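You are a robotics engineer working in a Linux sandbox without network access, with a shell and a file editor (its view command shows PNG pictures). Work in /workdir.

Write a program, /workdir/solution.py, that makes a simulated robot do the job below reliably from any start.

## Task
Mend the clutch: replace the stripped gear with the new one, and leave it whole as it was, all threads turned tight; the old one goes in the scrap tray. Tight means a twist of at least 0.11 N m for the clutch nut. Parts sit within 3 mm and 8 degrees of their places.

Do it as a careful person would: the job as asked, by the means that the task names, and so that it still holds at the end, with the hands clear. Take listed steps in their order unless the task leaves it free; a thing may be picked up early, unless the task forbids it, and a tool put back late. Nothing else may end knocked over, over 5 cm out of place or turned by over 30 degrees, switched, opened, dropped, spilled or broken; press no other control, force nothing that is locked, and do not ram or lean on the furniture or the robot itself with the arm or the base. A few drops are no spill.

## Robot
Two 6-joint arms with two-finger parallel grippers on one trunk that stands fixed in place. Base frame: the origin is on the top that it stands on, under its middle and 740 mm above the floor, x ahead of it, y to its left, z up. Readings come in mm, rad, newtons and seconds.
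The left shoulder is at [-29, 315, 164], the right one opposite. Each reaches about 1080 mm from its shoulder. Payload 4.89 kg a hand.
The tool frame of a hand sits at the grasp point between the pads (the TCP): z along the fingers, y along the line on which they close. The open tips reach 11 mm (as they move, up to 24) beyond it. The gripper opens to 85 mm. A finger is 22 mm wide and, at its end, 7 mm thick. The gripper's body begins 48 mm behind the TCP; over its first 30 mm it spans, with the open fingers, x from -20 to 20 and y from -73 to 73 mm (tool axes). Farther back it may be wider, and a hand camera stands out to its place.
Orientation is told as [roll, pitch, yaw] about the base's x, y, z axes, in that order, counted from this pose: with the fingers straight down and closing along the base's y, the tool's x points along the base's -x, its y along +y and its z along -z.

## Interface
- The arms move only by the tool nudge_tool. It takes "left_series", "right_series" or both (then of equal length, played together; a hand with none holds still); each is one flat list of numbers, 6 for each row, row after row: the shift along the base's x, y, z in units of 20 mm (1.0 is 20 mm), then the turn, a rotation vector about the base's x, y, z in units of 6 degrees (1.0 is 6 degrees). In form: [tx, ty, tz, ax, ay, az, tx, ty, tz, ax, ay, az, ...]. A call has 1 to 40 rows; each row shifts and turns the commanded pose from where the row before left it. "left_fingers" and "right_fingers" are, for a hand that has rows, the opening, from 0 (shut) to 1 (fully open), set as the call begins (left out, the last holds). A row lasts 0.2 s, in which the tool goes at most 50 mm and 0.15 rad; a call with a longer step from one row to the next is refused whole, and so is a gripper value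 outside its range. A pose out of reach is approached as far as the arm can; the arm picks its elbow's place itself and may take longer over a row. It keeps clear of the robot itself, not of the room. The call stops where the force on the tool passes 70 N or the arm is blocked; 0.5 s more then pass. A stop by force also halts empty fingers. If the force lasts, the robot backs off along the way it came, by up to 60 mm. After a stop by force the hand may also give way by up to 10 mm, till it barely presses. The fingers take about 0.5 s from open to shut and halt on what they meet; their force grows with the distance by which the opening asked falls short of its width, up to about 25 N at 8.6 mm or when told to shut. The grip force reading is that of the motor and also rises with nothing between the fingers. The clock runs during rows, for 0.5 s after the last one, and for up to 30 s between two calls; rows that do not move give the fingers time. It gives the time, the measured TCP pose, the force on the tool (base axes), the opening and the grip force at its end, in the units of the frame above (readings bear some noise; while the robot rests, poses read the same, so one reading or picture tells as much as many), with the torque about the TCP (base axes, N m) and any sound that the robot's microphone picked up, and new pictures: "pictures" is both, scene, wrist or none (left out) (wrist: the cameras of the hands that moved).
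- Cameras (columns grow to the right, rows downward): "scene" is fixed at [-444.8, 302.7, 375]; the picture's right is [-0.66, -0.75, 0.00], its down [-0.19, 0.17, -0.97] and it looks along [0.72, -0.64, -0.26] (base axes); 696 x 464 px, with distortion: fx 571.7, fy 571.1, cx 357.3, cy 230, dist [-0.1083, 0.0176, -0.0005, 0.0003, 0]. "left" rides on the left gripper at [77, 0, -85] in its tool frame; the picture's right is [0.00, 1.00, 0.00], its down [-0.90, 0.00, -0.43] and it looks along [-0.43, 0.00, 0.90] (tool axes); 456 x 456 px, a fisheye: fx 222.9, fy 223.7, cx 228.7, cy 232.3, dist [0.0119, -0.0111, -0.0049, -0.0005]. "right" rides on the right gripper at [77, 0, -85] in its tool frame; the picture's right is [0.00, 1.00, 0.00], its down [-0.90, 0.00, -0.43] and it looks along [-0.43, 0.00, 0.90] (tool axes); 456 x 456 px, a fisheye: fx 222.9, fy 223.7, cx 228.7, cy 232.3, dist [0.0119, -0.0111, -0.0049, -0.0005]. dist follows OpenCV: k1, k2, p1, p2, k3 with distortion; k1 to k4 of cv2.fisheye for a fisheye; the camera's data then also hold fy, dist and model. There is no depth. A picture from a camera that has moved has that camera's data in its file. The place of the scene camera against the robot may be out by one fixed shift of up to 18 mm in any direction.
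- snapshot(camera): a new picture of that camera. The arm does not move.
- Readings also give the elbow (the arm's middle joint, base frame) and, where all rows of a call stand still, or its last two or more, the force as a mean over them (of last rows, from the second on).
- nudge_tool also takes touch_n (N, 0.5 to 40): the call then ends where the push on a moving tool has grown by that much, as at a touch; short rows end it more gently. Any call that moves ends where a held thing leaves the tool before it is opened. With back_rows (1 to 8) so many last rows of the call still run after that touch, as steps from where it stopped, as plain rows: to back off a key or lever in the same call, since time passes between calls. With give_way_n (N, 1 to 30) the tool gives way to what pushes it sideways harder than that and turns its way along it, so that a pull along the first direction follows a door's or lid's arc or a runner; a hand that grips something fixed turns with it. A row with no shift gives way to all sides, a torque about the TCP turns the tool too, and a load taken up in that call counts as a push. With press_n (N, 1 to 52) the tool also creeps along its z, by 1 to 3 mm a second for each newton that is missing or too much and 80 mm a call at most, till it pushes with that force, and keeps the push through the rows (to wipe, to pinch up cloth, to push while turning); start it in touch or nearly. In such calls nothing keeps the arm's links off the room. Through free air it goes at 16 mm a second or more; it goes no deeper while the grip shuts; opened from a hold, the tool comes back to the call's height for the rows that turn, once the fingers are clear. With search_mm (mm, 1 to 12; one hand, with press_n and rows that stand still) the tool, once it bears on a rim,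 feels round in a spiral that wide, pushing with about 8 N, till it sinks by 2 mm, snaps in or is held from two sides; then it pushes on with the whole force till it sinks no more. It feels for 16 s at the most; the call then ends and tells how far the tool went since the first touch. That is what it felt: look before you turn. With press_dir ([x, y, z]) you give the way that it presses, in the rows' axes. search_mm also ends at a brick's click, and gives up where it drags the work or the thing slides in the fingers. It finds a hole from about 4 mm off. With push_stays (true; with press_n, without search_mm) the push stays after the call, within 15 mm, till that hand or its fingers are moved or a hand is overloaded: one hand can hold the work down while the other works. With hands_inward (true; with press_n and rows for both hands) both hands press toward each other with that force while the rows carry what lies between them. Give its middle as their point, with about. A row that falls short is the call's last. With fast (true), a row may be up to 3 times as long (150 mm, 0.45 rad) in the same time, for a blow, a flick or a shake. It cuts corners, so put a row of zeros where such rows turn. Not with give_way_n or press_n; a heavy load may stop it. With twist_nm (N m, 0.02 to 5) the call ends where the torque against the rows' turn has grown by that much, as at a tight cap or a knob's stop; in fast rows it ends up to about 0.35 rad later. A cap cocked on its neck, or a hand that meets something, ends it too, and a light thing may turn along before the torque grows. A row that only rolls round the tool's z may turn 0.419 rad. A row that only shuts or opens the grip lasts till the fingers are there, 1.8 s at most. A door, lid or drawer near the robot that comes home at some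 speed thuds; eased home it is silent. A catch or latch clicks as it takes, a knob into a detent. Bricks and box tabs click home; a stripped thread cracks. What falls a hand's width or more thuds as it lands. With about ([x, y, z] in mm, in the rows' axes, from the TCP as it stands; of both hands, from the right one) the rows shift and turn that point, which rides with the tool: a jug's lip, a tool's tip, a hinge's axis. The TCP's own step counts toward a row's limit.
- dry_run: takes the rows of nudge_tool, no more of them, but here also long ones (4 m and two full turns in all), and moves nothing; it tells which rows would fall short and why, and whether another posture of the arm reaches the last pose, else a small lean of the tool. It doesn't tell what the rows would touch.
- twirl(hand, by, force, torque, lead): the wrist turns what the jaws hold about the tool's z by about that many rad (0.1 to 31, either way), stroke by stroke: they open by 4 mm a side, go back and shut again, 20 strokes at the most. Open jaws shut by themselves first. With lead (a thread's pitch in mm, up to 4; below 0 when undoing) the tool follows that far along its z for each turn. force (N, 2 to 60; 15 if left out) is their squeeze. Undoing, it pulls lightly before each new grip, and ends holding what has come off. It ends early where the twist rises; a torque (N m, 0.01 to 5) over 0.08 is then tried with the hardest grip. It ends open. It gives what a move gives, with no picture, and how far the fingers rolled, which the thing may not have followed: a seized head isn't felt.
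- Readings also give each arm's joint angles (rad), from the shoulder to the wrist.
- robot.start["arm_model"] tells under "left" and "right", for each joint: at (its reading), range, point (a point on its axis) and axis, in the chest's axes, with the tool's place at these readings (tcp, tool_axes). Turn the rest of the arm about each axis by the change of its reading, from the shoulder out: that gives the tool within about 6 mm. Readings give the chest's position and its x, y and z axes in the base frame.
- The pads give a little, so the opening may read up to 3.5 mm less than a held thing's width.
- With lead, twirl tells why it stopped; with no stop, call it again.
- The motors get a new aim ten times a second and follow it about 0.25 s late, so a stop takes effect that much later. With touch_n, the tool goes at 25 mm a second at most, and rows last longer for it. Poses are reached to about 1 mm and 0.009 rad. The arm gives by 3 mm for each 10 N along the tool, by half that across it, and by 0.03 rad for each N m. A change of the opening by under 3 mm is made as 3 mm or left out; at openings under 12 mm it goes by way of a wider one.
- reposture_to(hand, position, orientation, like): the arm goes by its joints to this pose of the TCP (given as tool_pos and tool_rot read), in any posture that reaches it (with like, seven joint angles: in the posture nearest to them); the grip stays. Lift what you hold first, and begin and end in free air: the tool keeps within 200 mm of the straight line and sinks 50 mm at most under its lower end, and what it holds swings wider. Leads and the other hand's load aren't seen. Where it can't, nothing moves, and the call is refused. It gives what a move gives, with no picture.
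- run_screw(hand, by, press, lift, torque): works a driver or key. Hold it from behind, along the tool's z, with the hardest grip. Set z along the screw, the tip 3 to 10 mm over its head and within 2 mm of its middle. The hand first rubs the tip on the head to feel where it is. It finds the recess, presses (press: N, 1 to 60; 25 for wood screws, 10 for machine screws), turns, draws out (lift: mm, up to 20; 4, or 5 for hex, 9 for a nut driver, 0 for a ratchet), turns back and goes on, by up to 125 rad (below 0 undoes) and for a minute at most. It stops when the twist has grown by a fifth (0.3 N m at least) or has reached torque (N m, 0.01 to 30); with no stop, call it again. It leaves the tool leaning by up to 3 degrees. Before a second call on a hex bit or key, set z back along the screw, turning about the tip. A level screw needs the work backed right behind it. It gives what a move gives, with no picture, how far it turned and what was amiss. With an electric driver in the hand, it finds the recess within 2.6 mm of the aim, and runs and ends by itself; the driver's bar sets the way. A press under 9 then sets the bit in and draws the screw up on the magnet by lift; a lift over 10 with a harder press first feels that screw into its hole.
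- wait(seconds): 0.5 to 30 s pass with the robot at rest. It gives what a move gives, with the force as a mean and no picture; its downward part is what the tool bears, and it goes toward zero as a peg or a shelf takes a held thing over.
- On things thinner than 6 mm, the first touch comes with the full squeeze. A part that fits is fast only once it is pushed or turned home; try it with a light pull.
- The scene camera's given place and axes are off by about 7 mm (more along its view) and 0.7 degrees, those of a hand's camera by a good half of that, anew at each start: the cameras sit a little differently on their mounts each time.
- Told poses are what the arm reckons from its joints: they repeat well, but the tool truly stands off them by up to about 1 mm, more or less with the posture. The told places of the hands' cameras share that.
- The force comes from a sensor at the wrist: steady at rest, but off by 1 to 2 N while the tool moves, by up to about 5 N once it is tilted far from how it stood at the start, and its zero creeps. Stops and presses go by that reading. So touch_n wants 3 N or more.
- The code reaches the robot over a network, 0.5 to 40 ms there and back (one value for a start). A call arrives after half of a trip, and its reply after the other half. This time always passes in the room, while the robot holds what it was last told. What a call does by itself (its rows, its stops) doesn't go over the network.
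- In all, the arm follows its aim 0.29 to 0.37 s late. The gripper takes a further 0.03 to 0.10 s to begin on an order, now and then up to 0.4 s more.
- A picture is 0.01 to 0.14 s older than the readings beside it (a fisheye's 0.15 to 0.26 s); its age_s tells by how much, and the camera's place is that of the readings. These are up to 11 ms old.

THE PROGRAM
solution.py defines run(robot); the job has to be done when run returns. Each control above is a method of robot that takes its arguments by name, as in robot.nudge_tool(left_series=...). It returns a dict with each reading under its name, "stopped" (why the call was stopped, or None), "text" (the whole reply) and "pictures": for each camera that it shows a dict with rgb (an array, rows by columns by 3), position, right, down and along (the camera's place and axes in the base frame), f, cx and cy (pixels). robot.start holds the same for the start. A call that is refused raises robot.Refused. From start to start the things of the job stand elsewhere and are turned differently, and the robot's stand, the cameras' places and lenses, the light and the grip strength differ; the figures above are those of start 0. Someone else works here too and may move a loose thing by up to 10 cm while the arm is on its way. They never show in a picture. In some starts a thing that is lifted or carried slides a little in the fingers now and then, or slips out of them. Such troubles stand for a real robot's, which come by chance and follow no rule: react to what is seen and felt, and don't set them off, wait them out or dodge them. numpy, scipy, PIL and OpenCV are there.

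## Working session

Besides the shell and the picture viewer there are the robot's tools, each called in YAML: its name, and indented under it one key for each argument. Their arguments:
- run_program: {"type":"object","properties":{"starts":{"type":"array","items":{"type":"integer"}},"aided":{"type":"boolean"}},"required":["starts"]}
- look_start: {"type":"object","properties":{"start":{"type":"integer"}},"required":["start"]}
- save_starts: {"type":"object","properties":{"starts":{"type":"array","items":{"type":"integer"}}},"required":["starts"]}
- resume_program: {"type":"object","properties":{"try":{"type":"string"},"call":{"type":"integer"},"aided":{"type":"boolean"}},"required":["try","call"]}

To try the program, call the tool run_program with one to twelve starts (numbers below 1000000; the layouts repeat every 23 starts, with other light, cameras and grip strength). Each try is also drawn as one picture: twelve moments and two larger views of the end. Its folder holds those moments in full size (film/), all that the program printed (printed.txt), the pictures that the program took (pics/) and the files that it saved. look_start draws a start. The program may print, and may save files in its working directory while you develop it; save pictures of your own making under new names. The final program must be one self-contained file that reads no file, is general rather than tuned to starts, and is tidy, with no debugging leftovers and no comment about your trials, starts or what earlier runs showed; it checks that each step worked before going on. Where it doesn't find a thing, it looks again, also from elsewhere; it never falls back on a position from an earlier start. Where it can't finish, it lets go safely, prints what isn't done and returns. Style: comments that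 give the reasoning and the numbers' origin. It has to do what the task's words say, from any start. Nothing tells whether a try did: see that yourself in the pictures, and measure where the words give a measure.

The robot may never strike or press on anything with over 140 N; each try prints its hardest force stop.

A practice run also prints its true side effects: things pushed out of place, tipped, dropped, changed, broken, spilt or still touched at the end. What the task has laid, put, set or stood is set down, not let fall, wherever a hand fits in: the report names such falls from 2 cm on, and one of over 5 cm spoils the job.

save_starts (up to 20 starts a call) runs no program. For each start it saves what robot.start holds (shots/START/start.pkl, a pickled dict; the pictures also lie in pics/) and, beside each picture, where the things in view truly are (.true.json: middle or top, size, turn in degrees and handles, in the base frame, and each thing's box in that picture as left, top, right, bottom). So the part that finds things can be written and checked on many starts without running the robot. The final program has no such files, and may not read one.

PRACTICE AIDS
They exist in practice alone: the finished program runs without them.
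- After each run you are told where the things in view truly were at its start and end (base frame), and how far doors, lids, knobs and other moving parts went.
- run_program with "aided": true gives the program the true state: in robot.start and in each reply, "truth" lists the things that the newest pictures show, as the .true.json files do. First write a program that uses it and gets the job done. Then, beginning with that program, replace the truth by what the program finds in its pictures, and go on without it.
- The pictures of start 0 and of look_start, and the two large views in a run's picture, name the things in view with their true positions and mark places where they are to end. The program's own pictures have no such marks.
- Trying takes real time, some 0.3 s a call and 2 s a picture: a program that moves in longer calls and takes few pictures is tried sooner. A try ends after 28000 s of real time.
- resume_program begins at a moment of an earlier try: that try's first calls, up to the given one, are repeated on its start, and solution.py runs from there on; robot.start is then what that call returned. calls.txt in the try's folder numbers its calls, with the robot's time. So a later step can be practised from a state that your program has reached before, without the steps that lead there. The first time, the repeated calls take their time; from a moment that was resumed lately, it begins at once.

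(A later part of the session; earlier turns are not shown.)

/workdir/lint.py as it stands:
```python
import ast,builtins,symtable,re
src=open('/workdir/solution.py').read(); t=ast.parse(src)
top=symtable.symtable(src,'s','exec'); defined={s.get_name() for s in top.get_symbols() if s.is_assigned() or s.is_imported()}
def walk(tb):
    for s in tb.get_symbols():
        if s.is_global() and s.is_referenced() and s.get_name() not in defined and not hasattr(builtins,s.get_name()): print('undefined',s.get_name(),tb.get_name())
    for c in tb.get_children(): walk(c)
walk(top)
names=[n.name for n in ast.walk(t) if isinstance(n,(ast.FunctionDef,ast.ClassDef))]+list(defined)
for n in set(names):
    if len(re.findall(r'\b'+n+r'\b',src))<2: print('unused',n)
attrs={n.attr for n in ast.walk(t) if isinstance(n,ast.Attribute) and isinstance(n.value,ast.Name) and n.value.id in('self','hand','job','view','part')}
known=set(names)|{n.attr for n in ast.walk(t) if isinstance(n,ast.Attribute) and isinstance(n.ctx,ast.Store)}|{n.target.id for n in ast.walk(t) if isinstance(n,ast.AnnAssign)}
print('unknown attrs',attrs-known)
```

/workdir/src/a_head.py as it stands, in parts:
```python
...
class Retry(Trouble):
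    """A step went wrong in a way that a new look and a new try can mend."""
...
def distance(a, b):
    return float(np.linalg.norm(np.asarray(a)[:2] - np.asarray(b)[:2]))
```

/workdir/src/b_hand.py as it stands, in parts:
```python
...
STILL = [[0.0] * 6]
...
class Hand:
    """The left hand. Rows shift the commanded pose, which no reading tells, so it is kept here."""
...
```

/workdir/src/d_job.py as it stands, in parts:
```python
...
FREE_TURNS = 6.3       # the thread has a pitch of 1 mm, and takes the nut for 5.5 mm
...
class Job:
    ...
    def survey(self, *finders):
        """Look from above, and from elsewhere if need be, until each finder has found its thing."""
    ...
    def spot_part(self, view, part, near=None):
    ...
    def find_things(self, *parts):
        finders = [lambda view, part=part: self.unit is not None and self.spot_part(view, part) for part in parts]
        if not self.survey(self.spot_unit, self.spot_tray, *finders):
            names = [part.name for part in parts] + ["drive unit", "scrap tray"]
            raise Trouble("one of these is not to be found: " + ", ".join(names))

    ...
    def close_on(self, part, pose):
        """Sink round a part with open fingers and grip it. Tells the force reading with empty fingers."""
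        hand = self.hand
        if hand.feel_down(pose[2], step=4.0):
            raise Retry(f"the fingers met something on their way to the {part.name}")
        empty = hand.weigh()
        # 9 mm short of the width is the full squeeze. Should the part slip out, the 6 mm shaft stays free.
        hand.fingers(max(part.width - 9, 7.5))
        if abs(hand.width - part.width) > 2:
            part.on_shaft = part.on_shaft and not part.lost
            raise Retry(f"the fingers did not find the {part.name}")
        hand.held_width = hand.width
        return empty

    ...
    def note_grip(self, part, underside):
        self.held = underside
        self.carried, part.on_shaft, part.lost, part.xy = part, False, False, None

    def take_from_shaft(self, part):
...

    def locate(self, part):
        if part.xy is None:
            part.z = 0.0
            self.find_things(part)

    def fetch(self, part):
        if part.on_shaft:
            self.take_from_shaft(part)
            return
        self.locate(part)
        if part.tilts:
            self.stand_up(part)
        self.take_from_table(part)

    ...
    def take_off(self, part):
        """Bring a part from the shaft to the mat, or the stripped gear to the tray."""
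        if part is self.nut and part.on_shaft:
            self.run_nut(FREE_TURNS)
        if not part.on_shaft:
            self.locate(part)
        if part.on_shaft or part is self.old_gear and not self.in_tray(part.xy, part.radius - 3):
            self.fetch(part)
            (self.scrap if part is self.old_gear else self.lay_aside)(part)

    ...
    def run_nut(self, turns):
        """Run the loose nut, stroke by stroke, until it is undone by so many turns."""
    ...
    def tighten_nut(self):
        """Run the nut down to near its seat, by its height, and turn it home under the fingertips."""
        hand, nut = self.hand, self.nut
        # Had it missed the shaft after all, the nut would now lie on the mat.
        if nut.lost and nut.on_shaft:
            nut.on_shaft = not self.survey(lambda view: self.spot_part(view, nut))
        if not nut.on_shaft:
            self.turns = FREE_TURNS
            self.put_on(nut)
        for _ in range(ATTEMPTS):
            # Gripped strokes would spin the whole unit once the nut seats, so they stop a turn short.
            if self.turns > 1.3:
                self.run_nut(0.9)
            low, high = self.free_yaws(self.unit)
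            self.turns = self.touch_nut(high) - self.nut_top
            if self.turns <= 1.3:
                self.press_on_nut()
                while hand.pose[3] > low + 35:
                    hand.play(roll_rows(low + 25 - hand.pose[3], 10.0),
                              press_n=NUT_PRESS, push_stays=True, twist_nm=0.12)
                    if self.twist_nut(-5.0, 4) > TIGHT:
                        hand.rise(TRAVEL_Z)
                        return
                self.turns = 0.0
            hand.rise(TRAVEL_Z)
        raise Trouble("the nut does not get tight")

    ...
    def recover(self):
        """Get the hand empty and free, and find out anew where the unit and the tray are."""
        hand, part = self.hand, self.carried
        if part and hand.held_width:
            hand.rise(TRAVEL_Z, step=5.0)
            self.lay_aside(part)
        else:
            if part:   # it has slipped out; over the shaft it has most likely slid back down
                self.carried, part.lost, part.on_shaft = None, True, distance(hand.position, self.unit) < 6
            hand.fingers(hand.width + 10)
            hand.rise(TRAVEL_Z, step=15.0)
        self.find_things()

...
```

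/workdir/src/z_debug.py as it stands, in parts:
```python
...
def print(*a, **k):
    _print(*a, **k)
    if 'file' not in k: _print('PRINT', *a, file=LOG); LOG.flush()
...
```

```bash
cd /workdir && for d in 044_start109; do echo == $d; grep -n -E "posture clutch|tip_back|MOVED|PRINT|find_part" runs/$d/log.txt | cut -c1-260 | head -50; done
```

```text
== 044_start109
13:   = find_part clutch nut [261.54, -220.76]
23:   = posture clutch nut [ 258.9 -220.5] [ 90. -39.] 
24:545.6 go<tip_back<stand_up<fetch 7 35.5  pos [264.5, -225.0, 51.5] aim [264.4, -225.0, 51.3, -219.0, -8.0] F [0.1, 0.0, -0.1] Tz 0.01 w 36.0 0.1 
25:547.6 go<feel_down<close_on<tip_back 7 None {'touch_n': 3.0} pos [264.3, -224.9, 26.6] aim [264.4, -225.0, 26.3, -219.0, -8.0] F [0.0, -0.5, 0.5] Tz 0.01 w 36.0 0.0 
26:548.9 weigh<close_on<tip_back<stand_up 3 None  pos [264.2, -224.8, 26.6] aim [264.4, -225.0, 26.3, -219.0, -8.0] F [0.2, -0.4, 0.5] Tz 0.01 w 36.0 0.0 
27:550.4 fingers<close_on<tip_back<stand_up 3 12.5  pos [264.2, -224.8, 26.6] aim [264.4, -225.0, 26.3, -219.0, -8.0] F [0.2, -0.3, 0.6] Tz 0.02 w 21.6 32.1 
28:565.4 go<set_down<lay_aside<tip_back 38 None  pos [56.6, -184.5, 44.6] aim [57.0, -184.7, 44.5, -160.0, 70.0] F [1.8, 1.6, -2.3] Tz -0.08 w 21.2 31.5 
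29:      MOVED clutch nut [259.0, -221.0, 11.0] -> [67.0, -181.0, 37.0] rel [-4.3, 0.3, 16.3] -> [-3.4, 0.3, 12.9] tilt 90 11 yaw 50.0 65.0
33:      MOVED clutch nut [67.0, -180.0, 14.0] -> [66.0, -180.0, 7.0] rel [-3.5, 0.1, 12.9] -> [-10.4, -0.2, 14.5] tilt 11 0 yaw 65.0 64.0
35:573.9 go<set_down<lay_aside<tip_back 4 None  pos [56.5, -183.5, 66.9] aim [56.7, -183.7, 66.7, -161.0, 70.1] F [2.0, 0.9, -2.0] Tz -0.01 w 32.0 0.0 
45:   = posture clutch nut [  66.6 -180.6] [  0. 145.] 
49:   = find_part clutch nut [66.68, -180.65]
122:      MOVED drive unit [292.0, -313.0, 51.0] -> [293.0, -316.0, 51.0] rel [-3.6, 2.0, 78.3] -> [0.1, 0.0, 78.0] tilt 0 0 yaw -91.0 -91.0
141:   = find_part stripped gear [174.23, -172.08]
142:PRINT done
```

```bash
cd /workdir && for f in $(grep -l "slipped out" runs/0[2-3]*/log.txt); do echo "== $f"; grep -B4 -A3 "slipped out" $f | grep -v "^   [=v]" | sed -e 's/aim.*w / w /' -e 's/rel .* tilt/tilt/' | cut -c1-150 | grep -E "go<|MOVED" | head -4; done 2>/dev/null | head -70
```

```text
== runs/023_start0/log.txt
239.4 go<rise<take_from_shaft<take_off 9 None  pos [109.5, -220.7, 136.6]  w 5.6 23.5 
      MOVED drive unit [108.0, -220.0, 51.0] -> [108.0, -219.0, 70.0] tilt 0 0 yaw -74.0 -74.0
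      MOVED pressure plate [109.0, -222.0, 74.0] -> [109.0, -221.0, 91.0] tilt 0 0 yaw -74.0 -75.0
      MOVED stripped gear [108.0, -222.0, 62.0] -> [108.0, -221.0, 81.0] tilt 0 0 yaw -74.0 -74.0
== runs/023_start30/log.txt
369.3 go<rise<take_from_table<put_on 4 None  pos [199.8, -250.1, 41.7]  w 11.2 40.9 
370.8 go<look_at<look_at_unit<mount 9 None  pos [199.5, -249.6, 149.9]  w the measured one']
      MOVED clutch spring [200.0, -249.0, 22.0] -> [200.0, -249.0, 7.0] tilt 0 0 yaw -165.0 -170.0
376.4 go<survey<find_things<recover 18 None  pos [199.4, -180.5, 329.9]  w 9.9 0.1 
== runs/024_start0/log.txt
214.8 go<rise<take_from_shaft<fetch 6 None  pos [111.1, -218.6, 134.3]  w 11.2 17.4 
217.8 go<set_down<lay_aside<take_off 10 None  pos [19.9, -199.4, 51.4]  w the measured one']
      MOVED clutch spring [110.0, -219.0, 114.0] -> [19.0, -200.0, 7.0] tilt 0 0 yaw -73.0 -71.0
221.2 go<rise<recover<persist 7 None  pos [19.7, -199.8, 152.3]  w 16.8 0.1 
== runs/028_start10/log.txt
442.3 go<set_down<lay_aside<tip_back 42 None  pos [71.7, -180.7, 129.5]  w the measured one']
      MOVED clutch nut [69.0, -179.0, 7.0] -> [82.0, -190.0, 7.0] tilt 1 0 yaw 20.0 35.0
== runs/031_start47/log.txt
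205.7 go<rise<take_from_shaft<fetch 6 None  pos [139.2, -211.1, 134.5]  w 11.3 16.7 
208.6 go<set_down<lay_aside<take_off 11 None  pos [70.1, -129.7, 51.3]  w the measured one']
      MOVED clutch spring [139.0, -211.0, 115.0] -> [72.0, -131.0, 7.0] tilt 1 0 yaw -81.0 -75.0
212.0 go<rise<recover<persist 7 None  pos [70.2, -129.7, 152.7]  w 18.0 0.0 
== runs/031_start49/log.txt
186.4 go<rise<take_from_shaft<fetch 2 None  pos [204.1, -180.2, 134.0]  w 22.0 43.4 
189.6 go<set_down<lay_aside<take_off 11 None  pos [199.4, -70.1, 51.2]  w the measured one']
      MOVED clutch nut [204.0, -180.0, 115.0] -> [199.0, -69.0, 7.0] tilt 0 0 yaw 52.0 65.0
192.8 go<rise<recover<persist 7 None  pos [199.5, -69.9, 151.8]  w 22.0 0.2 
== runs/031_start50/log.txt
301.8 go<feel_down<mount<put_on 12 None {'touch_n': 3.0} pos [254.5, -165.5, 116.8]  w 48.4 31.3 
305.9 go<feel_down<mount<put_on 17 None {'touch_n': 3.0} pos [254.5, -165.6, 84.5]  w 48.4 31.0 
307.4 go<feel_down<mount<put_on 9 None {'touch_n': 3.0} pos [254.6, -165.6, 82.0]  w li']
310.2 go<rise<mount<put_on 15 None  pos [254.5, -165.3, 139.2]  w the measured one']
== runs/031_start57/log.txt
214.9 go<rise<take_from_shaft<fetch 6 None  pos [212.2, -171.6, 134.7]  w 11.2 17.2 
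217.7 go<set_down<lay_aside<take_off 10 None  pos [239.9, -249.8, 51.5]  w 11.2 16.7 
220.3 go<feel_down<set_down<lay_aside 6 None {'touch_n': 3.0} pos [240.0, -250.2, 38.4]  w li']
      MOVED clutch spring [240.0, -249.0, 32.0] -> [240.0, -251.0, 7.0] tilt 0 0 yaw -133.0 -139.0
== runs/035_start77/log.txt
      MOVED pressure plate [6.0, -155.0, 77.0] -> [26.0, -168.0, 71.0] tilt 0 0 yaw -70.0 -70.0
      MOVED clutch spring [6.0, -155.0, 90.0] -> [26.0, -168.0, 85.0] tilt 0 0 yaw -70.0 -70.0
      MOVED clutch nut [6.0, -155.0, 104.0] -> [26.0, -168.0, 98.0] tilt 0 0 yaw -70.0 -70.0
      MOVED stripped gear [6.0, -155.0, 67.0] -> [26.0, -168.0, 62.0] tilt 0 0 yaw -70.0 -70.0
```

```bash
cd /workdir && cat > src/t_drop.py <<'E'

_rng = np.random.default_rng()
_J = {}
_init = Job.__init__
def _keep(self, robot):
    _init(self, robot); _J['job'] = self; _J['n'] = 0; _J['last'] = None
Job.__init__ = _keep
_p = Hand.play
def _inj(self, rows, opening=None, picture=False, **o):
    job = _J['job']
    if self.held_width and opening is None and job.carried and _J['n'] < 4 and np.abs(np.array(rows)).max() > 0:
        under = self.position + self.axes @ job.held
        low = 10 < under[2] < 45
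        top = distance(under, job.unit) < 10 and 101 < under[2] < 115
        if (low and _rng.random() < 0.17) or (top and _rng.random() < 0.17):
            _J['n'] += 1
            print('DROP', job.carried.name, np.round(under))
            w = self.held_width
            _p(self, rows[:2], opening=w + 3.5)
            _p(self, STILL * 3, opening=max(w - 9, 7.5))
            raise Retry("the part slipped out of the fingers")
    return _p(self, rows, opening, picture, **o)
Hand.play = _inj
E
cat src/a_head.py src/b_hand.py src/c_eye.py src/d_job.py src/z_debug.py src/t_drop.py > solution.py
```

```text
(no output)
```

run_program:
  starts: [82,83,84,85,86,87,88,89,90,91]
  aided: true

```text
start 82: the program ran to its end; ended at 353 s after 231 calls; force stops 0; side effects: none; picture: runs/045_start82/film.png
truly, at the start (base frame, mm): drive unit middle [216.0, -163.0, 51.0], turned -64.0 degrees; new gear middle [232.0, -366.0, 17.0], turned -82.0 degrees; pressure plate middle [217.0, -164.0, 71.0], turned -64.0 degrees; clutch spring middle [217.0, -164.0, 85.0], turned -64.0 degrees; clutch nut middle [217.0, -164.0, 98.0], turned -64.0 degrees; stripped gear middle [217.0, -164.0, 62.0], turned -64.0 degrees; scrap tray top [200.0, -25.0, 4.0], turned -90.0 degrees; leaflet middle [393.0, -149.0, 133.0], turned -93.0 degrees; gear stand middle [232.0, -366.0, 9.0], turned -82.0 degrees; scrap tray middle [200.0, -25.0, 11.0], turned -90.0 degrees
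truly, at the end (base frame, mm): drive unit middle [217.0, -164.0, 51.0], turned -63.0 degrees; new gear middle [232.0, -366.0, 17.0], turned -82.0 degrees; pressure plate middle [221.0, -270.0, 7.0], turned -73.0 degrees; clutch spring middle [118.0, -138.0, 7.0], turned -60.0 degrees; clutch nut middle [140.0, -211.0, 7.0], turned 71.0 degrees; stripped gear middle [217.0, -166.0, 62.0], turned -63.0 degrees; scrap tray top [200.0, -25.0, 4.0], turned -90.0 degrees; scrap tray middle [200.0, -25.0, 11.0], turned -90.0 degrees; leaflet middle [393.0, -149.0, 133.0], turned -93.0 degrees; gear stand middle [232.0, -366.0, 9.0], turned -82.0 degrees
the part slipped out of the fingers; trying again
DROP stripped gear [ 217. -166.  109.]
the part slipped out of the fingers; trying again
Stopped: one of these is not to be found: stripped gear, drive unit, scrap tray. Not done: take off the stripped gear; put on the new gear; put on the pressure plate; put on the clutch spring; put on the clutch nut; tighten the nut; put the unit back; see that the stripped gear is in the tray.

start 83: the program ran to its end; ended at 346 s after 229 calls; force stops 0; side effects: none; picture: runs/045_start83/film.png
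truly, at the start (base frame, mm): drive unit middle [266.0, -194.0, 51.0], turned -116.0 degrees; new gear middle [173.0, -331.0, 17.0], turned -101.0 degrees; pressure plate middle [265.0, -196.0, 71.0], turned -116.0 degrees; clutch spring middle [265.0, -196.0, 85.0], turned -116.0 degrees; clutch nut middle [265.0, -196.0, 98.0], turned -116.0 degrees; stripped gear middle [265.0, -196.0, 62.0], turned -116.0 degrees; scrap tray top [200.0, -25.0, 4.0], turned -90.0 degrees; leaflet middle [431.0, -164.0, 133.0], turned -90.0 degrees; scrap tray middle [200.0, -25.0, 11.0], turned -90.0 degrees; gear stand middle [173.0, -331.0, 9.0], turned -101.0 degrees; yellow plug middle [180.0, 253.0, 5.0], turned -90.0 degrees
truly, at the end (base frame, mm): drive unit middle [266.0, -194.0, 51.0], turned -115.0 degrees; new gear middle [173.0, -331.0, 17.0], turned -101.0 degrees; pressure plate middle [210.0, -130.0, 7.0], turned -115.0 degrees; clutch spring middle [270.0, -300.0, 7.0], turned -115.0 degrees; clutch nut middle [180.0, -180.0, 7.0], turned -15.0 degrees; stripped gear middle [266.0, -196.0, 62.0], turned -115.0 degrees; scrap tray top [200.0, -25.0, 4.0], turned -90.0 degrees; gear stand middle [173.0, -331.0, 9.0], turned -101.0 degrees; scrap tray middle [200.0, -25.0, 11.0], turned -90.0 degrees; leaflet middle [431.0, -164.0, 133.0], turned -90.0 degrees
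DROP stripped gear [ 265. -196.  109.]
the part slipped out of the fingers; trying again
Stopped: one of these is not to be found: stripped gear, drive unit, scrap tray. Not done: take off the stripped gear; put on the new gear; put on the pressure plate; put on the clutch spring; put on the clutch nut; tighten the nut; put the unit back; see that the stripped gear is in the tray.

start 84: the program ran to its end; ended at 793 s after 531 calls; force stops 0; side effects: none; picture: runs/045_start84/film.png
truly, at the start (base frame, mm): drive unit middle [266.0, -177.0, 51.0], turned -74.0 degrees; new gear middle [255.0, -300.0, 17.0], turned -86.0 degrees; pressure plate middle [267.0, -179.0, 71.0], turned -74.0 degrees; clutch spring middle [267.0, -179.0, 85.0], turned -74.0 degrees; clutch nut middle [267.0, -179.0, 98.0], turned -74.0 degrees; stripped gear middle [267.0, -179.0, 62.0], turned -74.0 degrees; scrap tray top [110.0, -182.0, 4.0], turned -167.0 degrees; leaflet middle [430.0, -186.0, 133.0], turned -90.0 degrees; gear stand middle [255.0, -300.0, 9.0], turned -86.0 degrees
truly, at the end (base frame, mm): drive unit middle [271.0, -179.0, 51.0], turned -77.0 degrees; new gear middle [271.0, -181.0, 61.0], turned 133.0 degrees; pressure plate middle [271.0, -181.0, 71.0], turned -88.0 degrees; clutch spring middle [271.0, -181.0, 85.0], turned -12.0 degrees; clutch nut middle [271.0, -181.0, 98.0], turned 2.0 degrees; stripped gear middle [111.0, -182.0, 8.0], turned 4.0 degrees; scrap tray top [110.0, -182.0, 4.0], turned -167.0 degrees; leaflet middle [430.0, -186.0, 133.0], turned -90.0 degrees; scrap tray middle [110.0, -182.0, 11.0], turned -167.0 degrees; gear stand middle [255.0, -301.0, 9.0], turned -86.0 degrees
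DROP new gear [ 255. -300.   13.]
the part slipped out of the fingers; trying again
DROP new gear [ 267. -179.  107.]
the part slipped out of the fingers; trying again
DROP new gear [ 268. -179.  106.]
the part slipped out of the fingers; trying again
the new gear has slid in the fingers; trying again
DROP new gear [ 269. -179.  106.]
the part slipped out of the fingers; trying again
The clutch is mended.

start 85: the program ran to its end; ended at 677 s after 483 calls; force stops 0; side effects: none; picture: runs/045_start85/film.png
truly, at the start (base frame, mm): drive unit middle [83.0, -141.0, 51.0], turned -101.0 degrees; new gear middle [216.0, -352.0, 17.0], turned -113.0 degrees; pressure plate middle [82.0, -143.0, 71.0], turned -101.0 degrees; clutch spring middle [82.0, -143.0, 85.0], turned -101.0 degrees; clutch nut middle [82.0, -143.0, 98.0], turned -101.0 degrees; stripped gear middle [82.0, -143.0, 62.0], turned -101.0 degrees; scrap tray top [205.0, -220.0, 4.0], turned 57.0 degrees; leaflet middle [407.0, -196.0, 133.0], turned -93.0 degrees; gear stand middle [216.0, -352.0, 9.0], turned -113.0 degrees; scrap tray middle [205.0, -220.0, 11.0], turned 57.0 degrees
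truly, at the end (base frame, mm): drive unit middle [84.0, -142.0, 51.0], turned -102.0 degrees; new gear middle [83.0, -144.0, 61.0], turned 156.0 degrees; pressure plate middle [83.0, -144.0, 71.0], turned -97.0 degrees; clutch nut middle [83.0, -144.0, 98.0], turned -64.0 degrees; stripped gear middle [204.0, -223.0, 8.0], turned -175.0 degrees; scrap tray top [205.0, -220.0, 4.0], turned 57.0 degrees; leaflet middle [407.0, -196.0, 133.0], turned -93.0 degrees; scrap tray middle [205.0, -220.0, 11.0], turned 57.0 degrees; gear stand middle [216.0, -352.0, 9.0], turned -113.0 degrees
DROP clutch nut [180. -90.  24.]
the part slipped out of the fingers; trying again
DROP stripped gear [ 205. -221.   29.]
the part slipped out of the fingers; trying again
DROP clutch nut [200.   1.  10.]
the part slipped out of the fingers; trying again
DROP clutch nut [  83. -142.  106.]
the part slipped out of the fingers; trying again
The clutch is mended.

start 86: the program ran to its end; ended at 641 s after 457 calls; force stops 0; side effects: none; picture: runs/045_start86/film.png
truly, at the start (base frame, mm): drive unit middle [289.0, -310.0, 51.0], turned -88.0 degrees; new gear middle [151.0, -313.0, 17.0], turned -100.0 degrees; pressure plate middle [289.0, -312.0, 71.0], turned -88.0 degrees; clutch spring middle [289.0, -312.0, 85.0], turned -88.0 degrees; clutch nut middle [289.0, -312.0, 98.0], turned -88.0 degrees; stripped gear middle [289.0, -312.0, 62.0], turned -88.0 degrees; scrap tray top [173.0, -171.0, 4.0], turned -111.0 degrees; leaflet middle [429.0, -190.0, 133.0], turned -90.0 degrees; gear stand middle [151.0, -313.0, 9.0], turned -100.0 degrees; scrap tray middle [173.0, -171.0, 11.0], turned -111.0 degrees
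truly, at the end (base frame, mm): drive unit middle [289.0, -313.0, 51.0], turned -90.0 degrees; new gear middle [288.0, -315.0, 61.0], turned 169.0 degrees; pressure plate middle [288.0, -315.0, 71.0], turned -25.0 degrees; clutch spring middle [288.0, -315.0, 85.0], turned -100.0 degrees; clutch nut middle [289.0, -315.0, 98.0], turned -11.0 degrees; stripped gear middle [175.0, -173.0, 8.0], turned 4.0 degrees; scrap tray top [173.0, -171.0, 4.0], turned -111.0 degrees; scrap tray middle [173.0, -171.0, 11.0], turned -111.0 degrees; leaflet middle [429.0, -190.0, 133.0], turned -90.0 degrees; gear stand middle [151.0, -313.0, 9.0], turned -100.0 degrees
the part slipped out of the fingers; trying again
DROP new gear [ 151. -313.   13.]
the part slipped out of the fingers; trying again
The clutch is mended.

start 87: the program ran to its end; ended at 305 s after 193 calls; force stops 0; side effects: none; picture: runs/045_start87/film.png
truly, at the start (base frame, mm): drive unit middle [103.0, -195.0, 51.0], turned -42.0 degrees; new gear middle [146.0, -307.0, 17.0], turned -83.0 degrees; pressure plate middle [104.0, -197.0, 71.0], turned -42.0 degrees; clutch spring middle [104.0, -197.0, 85.0], turned -42.0 degrees; clutch nut middle [104.0, -197.0, 98.0], turned -42.0 degrees; stripped gear middle [104.0, -197.0, 62.0], turned -42.0 degrees; scrap tray top [200.0, -25.0, 4.0], turned -90.0 degrees; leaflet middle [398.0, -162.0, 133.0], turned -89.0 degrees; scrap tray middle [200.0, -25.0, 11.0], turned -90.0 degrees
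truly, at the end (base frame, mm): drive unit middle [103.0, -196.0, 51.0], turned -41.0 degrees; new gear middle [146.0, -307.0, 17.0], turned -83.0 degrees; pressure plate middle [104.0, -198.0, 72.0], turned -40.0 degrees; clutch spring middle [104.0, -198.0, 85.0], turned -37.0 degrees; clutch nut middle [169.0, -140.0, 7.0], turned 110.0 degrees; stripped gear middle [104.0, -198.0, 62.0], turned -40.0 degrees; scrap tray top [200.0, -25.0, 4.0], turned -90.0 degrees; gear stand middle [146.0, -307.0, 9.0], turned -83.0 degrees; scrap tray middle [200.0, -25.0, 11.0], turned -90.0 degrees; leaflet middle [398.0, -162.0, 133.0], turned -89.0 degrees
DROP clutch spring [ 104. -198.  108.]
the part slipped out of the fingers; trying again
Stopped: one of these is not to be found: clutch spring, drive unit, scrap tray. Not done: take off the clutch spring; take off the pressure plate; take off the stripped gear; put on the new gear; put on the pressure plate; put on the clutch spring; put on the clutch nut; tighten the nut; put the unit back; see that the stripped gear is in the tray.

start 88: the program ran to its end; ended at 319 s after 211 calls; force stops 0; side effects: none; picture: runs/045_start88/film.png
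truly, at the start (base frame, mm): drive unit middle [71.0, -187.0, 51.0], turned -77.0 degrees; new gear middle [198.0, -332.0, 17.0], turned -64.0 degrees; pressure plate middle [71.0, -189.0, 71.0], turned -77.0 degrees; clutch spring middle [71.0, -189.0, 85.0], turned -77.0 degrees; clutch nut middle [71.0, -189.0, 98.0], turned -77.0 degrees; stripped gear middle [71.0, -189.0, 62.0], turned -77.0 degrees; scrap tray top [200.0, -25.0, 4.0], turned -90.0 degrees; leaflet middle [406.0, -81.0, 133.0], turned -85.0 degrees; scrap tray middle [200.0, -25.0, 11.0], turned -90.0 degrees; gear stand middle [198.0, -332.0, 9.0], turned -64.0 degrees
truly, at the end (base frame, mm): drive unit middle [71.0, -190.0, 51.0], turned -75.0 degrees; new gear middle [198.0, -332.0, 17.0], turned -64.0 degrees; pressure plate middle [72.0, -192.0, 72.0], turned -75.0 degrees; clutch spring middle [139.0, -130.0, 7.0], turned -30.0 degrees; clutch nut middle [160.0, -190.0, 7.0], turned 28.0 degrees; stripped gear middle [72.0, -192.0, 62.0], turned -75.0 degrees; scrap tray top [200.0, -25.0, 4.0], turned -90.0 degrees; gear stand middle [198.0, -332.0, 9.0], turned -64.0 degrees; scrap tray middle [200.0, -25.0, 11.0], turned -90.0 degrees; leaflet middle [406.0, -81.0, 133.0], turned -85.0 degrees
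DROP pressure plate [  72. -192.  108.]
the part slipped out of the fingers; trying again
Stopped: one of these is not to be found: pressure plate, drive unit, scrap tray. Not done: take off the pressure plate; take off the stripped gear; put on the new gear; put on the pressure plate; put on the clutch spring; put on the clutch nut; tighten the nut; put the unit back; see that the stripped gear is in the tray.

start 89: the program ran to its end; ended at 260 s after 171 calls; force stops 0; side effects: none; picture: runs/045_start89/film.png
truly, at the start (base frame, mm): drive unit middle [262.0, -116.0, 51.0], turned -120.0 degrees; new gear middle [199.0, -336.0, 17.0], turned -127.0 degrees; pressure plate middle [261.0, -118.0, 71.0], turned -120.0 degrees; clutch spring middle [261.0, -118.0, 85.0], turned -120.0 degrees; clutch nut middle [261.0, -118.0, 98.0], turned -120.0 degrees; stripped gear middle [261.0, -118.0, 62.0], turned -120.0 degrees; scrap tray top [122.0, -145.0, 4.0], turned -178.0 degrees; leaflet middle [429.0, -190.0, 133.0], turned -90.0 degrees; gear stand middle [199.0, -336.0, 9.0], turned -127.0 degrees; scrap tray middle [122.0, -145.0, 11.0], turned -178.0 degrees
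truly, at the end (base frame, mm): drive unit middle [262.0, -117.0, 51.0], turned -119.0 degrees; new gear middle [199.0, -336.0, 17.0], turned -127.0 degrees; pressure plate middle [261.0, -119.0, 72.0], turned -119.0 degrees; clutch spring middle [261.0, -118.0, 85.0], turned -119.0 degrees; clutch nut middle [261.0, -119.0, 104.0], turned -17.0 degrees; stripped gear middle [261.0, -119.0, 62.0], turned -119.0 degrees; scrap tray top [122.0, -145.0, 4.0], turned -178.0 degrees; scrap tray middle [122.0, -145.0, 11.0], turned -178.0 degrees; gear stand middle [199.0, -336.0, 9.0], turned -127.0 degrees; leaflet middle [429.0, -190.0, 133.0], turned -90.0 degrees
DROP clutch nut [ 261. -119.  108.]
the part slipped out of the fingers; trying again
Stopped: one of these is not to be found: clutch nut, drive unit, scrap tray. Not done: take off the clutch nut; take off the clutch spring; take off the pressure plate; take off the stripped gear; put on the new gear; put on the pressure plate; put on the clutch spring; put on the clutch nut; tighten the nut; put the unit back; see that the stripped gear is in the tray.

start 90: the program ran to its end; ended at 322 s after 209 calls; force stops 0; side effects: none; picture: runs/045_start90/film.png
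truly, at the start (base frame, mm): drive unit middle [243.0, -163.0, 51.0], turned -65.0 degrees; new gear middle [257.0, -293.0, 17.0], turned -64.0 degrees; pressure plate middle [243.0, -165.0, 71.0], turned -65.0 degrees; clutch spring middle [243.0, -165.0, 85.0], turned -65.0 degrees; clutch nut middle [243.0, -165.0, 98.0], turned -65.0 degrees; stripped gear middle [243.0, -165.0, 62.0], turned -65.0 degrees; scrap tray top [94.0, -222.0, 4.0], turned 20.0 degrees; leaflet middle [420.0, -178.0, 133.0], turned -92.0 degrees
truly, at the end (base frame, mm): drive unit middle [244.0, -167.0, 51.0], turned -62.0 degrees; new gear middle [257.0, -293.0, 17.0], turned -64.0 degrees; pressure plate middle [244.0, -169.0, 72.0], turned -69.0 degrees; clutch spring middle [198.0, -221.0, 7.0], turned 13.0 degrees; clutch nut middle [159.0, -90.0, 7.0], turned 31.0 degrees; stripped gear middle [245.0, -168.0, 62.0], turned -62.0 degrees; scrap tray top [94.0, -222.0, 4.0], turned 20.0 degrees; scrap tray middle [94.0, -222.0, 11.0], turned 20.0 degrees; gear stand middle [257.0, -293.0, 9.0], turned -64.0 degrees; leaflet middle [420.0, -178.0, 133.0], turned -92.0 degrees
DROP pressure plate [ 245. -168.  108.]
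the part slipped out of the fingers; trying again
Stopped: one of these is not to be found: pressure plate, drive unit, scrap tray. Not done: take off the pressure plate; take off the stripped gear; put on the new gear; put on the pressure plate; put on the clutch spring; put on the clutch nut; tighten the nut; put the unit back; see that the stripped gear is in the tray.

start 91: the program ran to its end; ended at 677 s after 467 calls; force stops 0; side effects: none; picture: runs/045_start91/film.png
truly, at the start (base frame, mm): drive unit middle [62.0, -178.0, 51.0], turned -40.0 degrees; new gear middle [208.0, -378.0, 17.0], turned -107.0 degrees; pressure plate middle [63.0, -180.0, 71.0], turned -40.0 degrees; clutch spring middle [63.0, -180.0, 85.0], turned -40.0 degrees; clutch nut middle [63.0, -180.0, 98.0], turned -40.0 degrees; stripped gear middle [63.0, -180.0, 62.0], turned -40.0 degrees; scrap tray top [219.0, -136.0, 4.0], turned 174.0 degrees; leaflet middle [425.0, -229.0, 133.0], turned -88.0 degrees; gear stand middle [208.0, -378.0, 9.0], turned -107.0 degrees; scrap tray middle [219.0, -136.0, 11.0], turned 174.0 degrees
truly, at the end (base frame, mm): drive unit middle [64.0, -182.0, 51.0], turned -38.0 degrees; new gear middle [65.0, -183.0, 61.0], turned -119.0 degrees; pressure plate middle [65.0, -184.0, 71.0], turned -35.0 degrees; clutch spring middle [66.0, -183.0, 85.0], turned -30.0 degrees; clutch nut middle [65.0, -184.0, 98.0], turned -39.0 degrees; stripped gear middle [220.0, -137.0, 8.0], turned 5.0 degrees; scrap tray top [219.0, -136.0, 4.0], turned 174.0 degrees; scrap tray middle [219.0, -136.0, 11.0], turned 174.0 degrees; leaflet middle [425.0, -229.0, 133.0], turned -88.0 degrees; gear stand middle [208.0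, -378.0, 9.0], turned -107.0 degrees
DROP clutch spring [ 160. -230.   25.]
the part slipped out of the fingers; trying again
DROP pressure plate [ 231. -260.   25.]
the part slipped out of the fingers; trying again
DROP pressure plate [  63. -182.  105.]
the part slipped out of the fingers; trying again
DROP clutch nut [  64. -182.  106.]
the part slipped out of the fingers; trying again
The clutch is mended.
```

```bash
cd /workdir && python - <<'E'
s=open('src/d_job.py').read()
def rep(old,new):
    global s
    assert s.count(old)==1,old
    s=s.replace(old,new)
rep('''            part.on_shaft = part.on_shaft and not part.lost
            raise Retry(f"the fingers did not find the {part.name}")''','''            part.lost = True
            raise Retry(f"the fingers did not find the {part.name}")''')
rep('''        self.carried, part.on_shaft, part.lost, part.xy = part, False, False, None
''','''        self.carried, part.on_shaft, part.xy = part, False, None
''')
rep('''    def locate(self, part):
        if part.xy is None:
            part.z = 0.0
            self.find_things(part)

    def fetch(self, part):
        if part.on_shaft:
            self.take_from_shaft(part)
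            return
        self.locate(part)
        if part.tilts:''','''    def locate(self, part):
        """Look for a part that got away. If it is nowhere on the mat, a grip has to tell if it is on the shaft."""
        if part.lost:
            part.xy, part.z = None, 0.0
            part.on_shaft = not self.survey(lambda view: self.spot_part(view, part))
            part.lost = False

    def fetch(self, part):
        self.locate(part)
        if part.on_shaft:
            self.take_from_shaft(part)
            return
        if part.tilts:''')
rep('''        if part is self.nut and part.on_shaft:
            self.run_nut(FREE_TURNS)
        if not part.on_shaft:
            self.locate(part)
''','''        self.locate(part)
        if part is self.nut and part.on_shaft:
            self.run_nut(FREE_TURNS)
''')
rep('''        # Had it missed the shaft after all, the nut would now lie on the mat.
        if nut.lost and nut.on_shaft:
            nut.on_shaft = not self.survey(lambda view: self.spot_part(view, nut))
        if not nut.on_shaft:
''','''        self.locate(nut)
        if not nut.on_shaft:   # it has missed the shaft after all
''')
rep('''            if part:   # it has slipped out; over the shaft it has most likely slid back down
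                self.carried, part.lost, part.on_shaft = None, True, distance(hand.position, self.unit) < 6
''','''            if part:   # it has slipped out, and may have slid back down the shaft
                self.carried, part.lost, part.on_shaft = None, True, True
''')
open('src/d_job.py','w').write(s)
E
grep -n "lost" src/*.py | grep -v "^src/t_"; ./mk.sh final; python lint.py
sed -i 's/_p(self, rows\[:2\], opening=w + 3.5)/_p(self, rows[:_rng.integers(1, 3)], opening=w + 3.5)/' src/t_drop.py
cat src/a_head.py src/b_hand.py src/c_eye.py src/d_job.py src/z_debug.py src/t_drop.py > solution.py
```

```text
src/c_eye.py:61:    lost: bool = False   # it got away from the fingers, so on_shaft is only a guess
src/d_job.py:209:            part.lost = True
src/d_job.py:269:        if part.lost:
src/d_job.py:272:            part.lost = False
src/d_job.py:482:            self.nut.lost = True
src/d_job.py:527:                self.nut.lost = True
src/d_job.py:635:                self.carried, part.lost, part.on_shaft = None, True, True
unknown attrs set()
```

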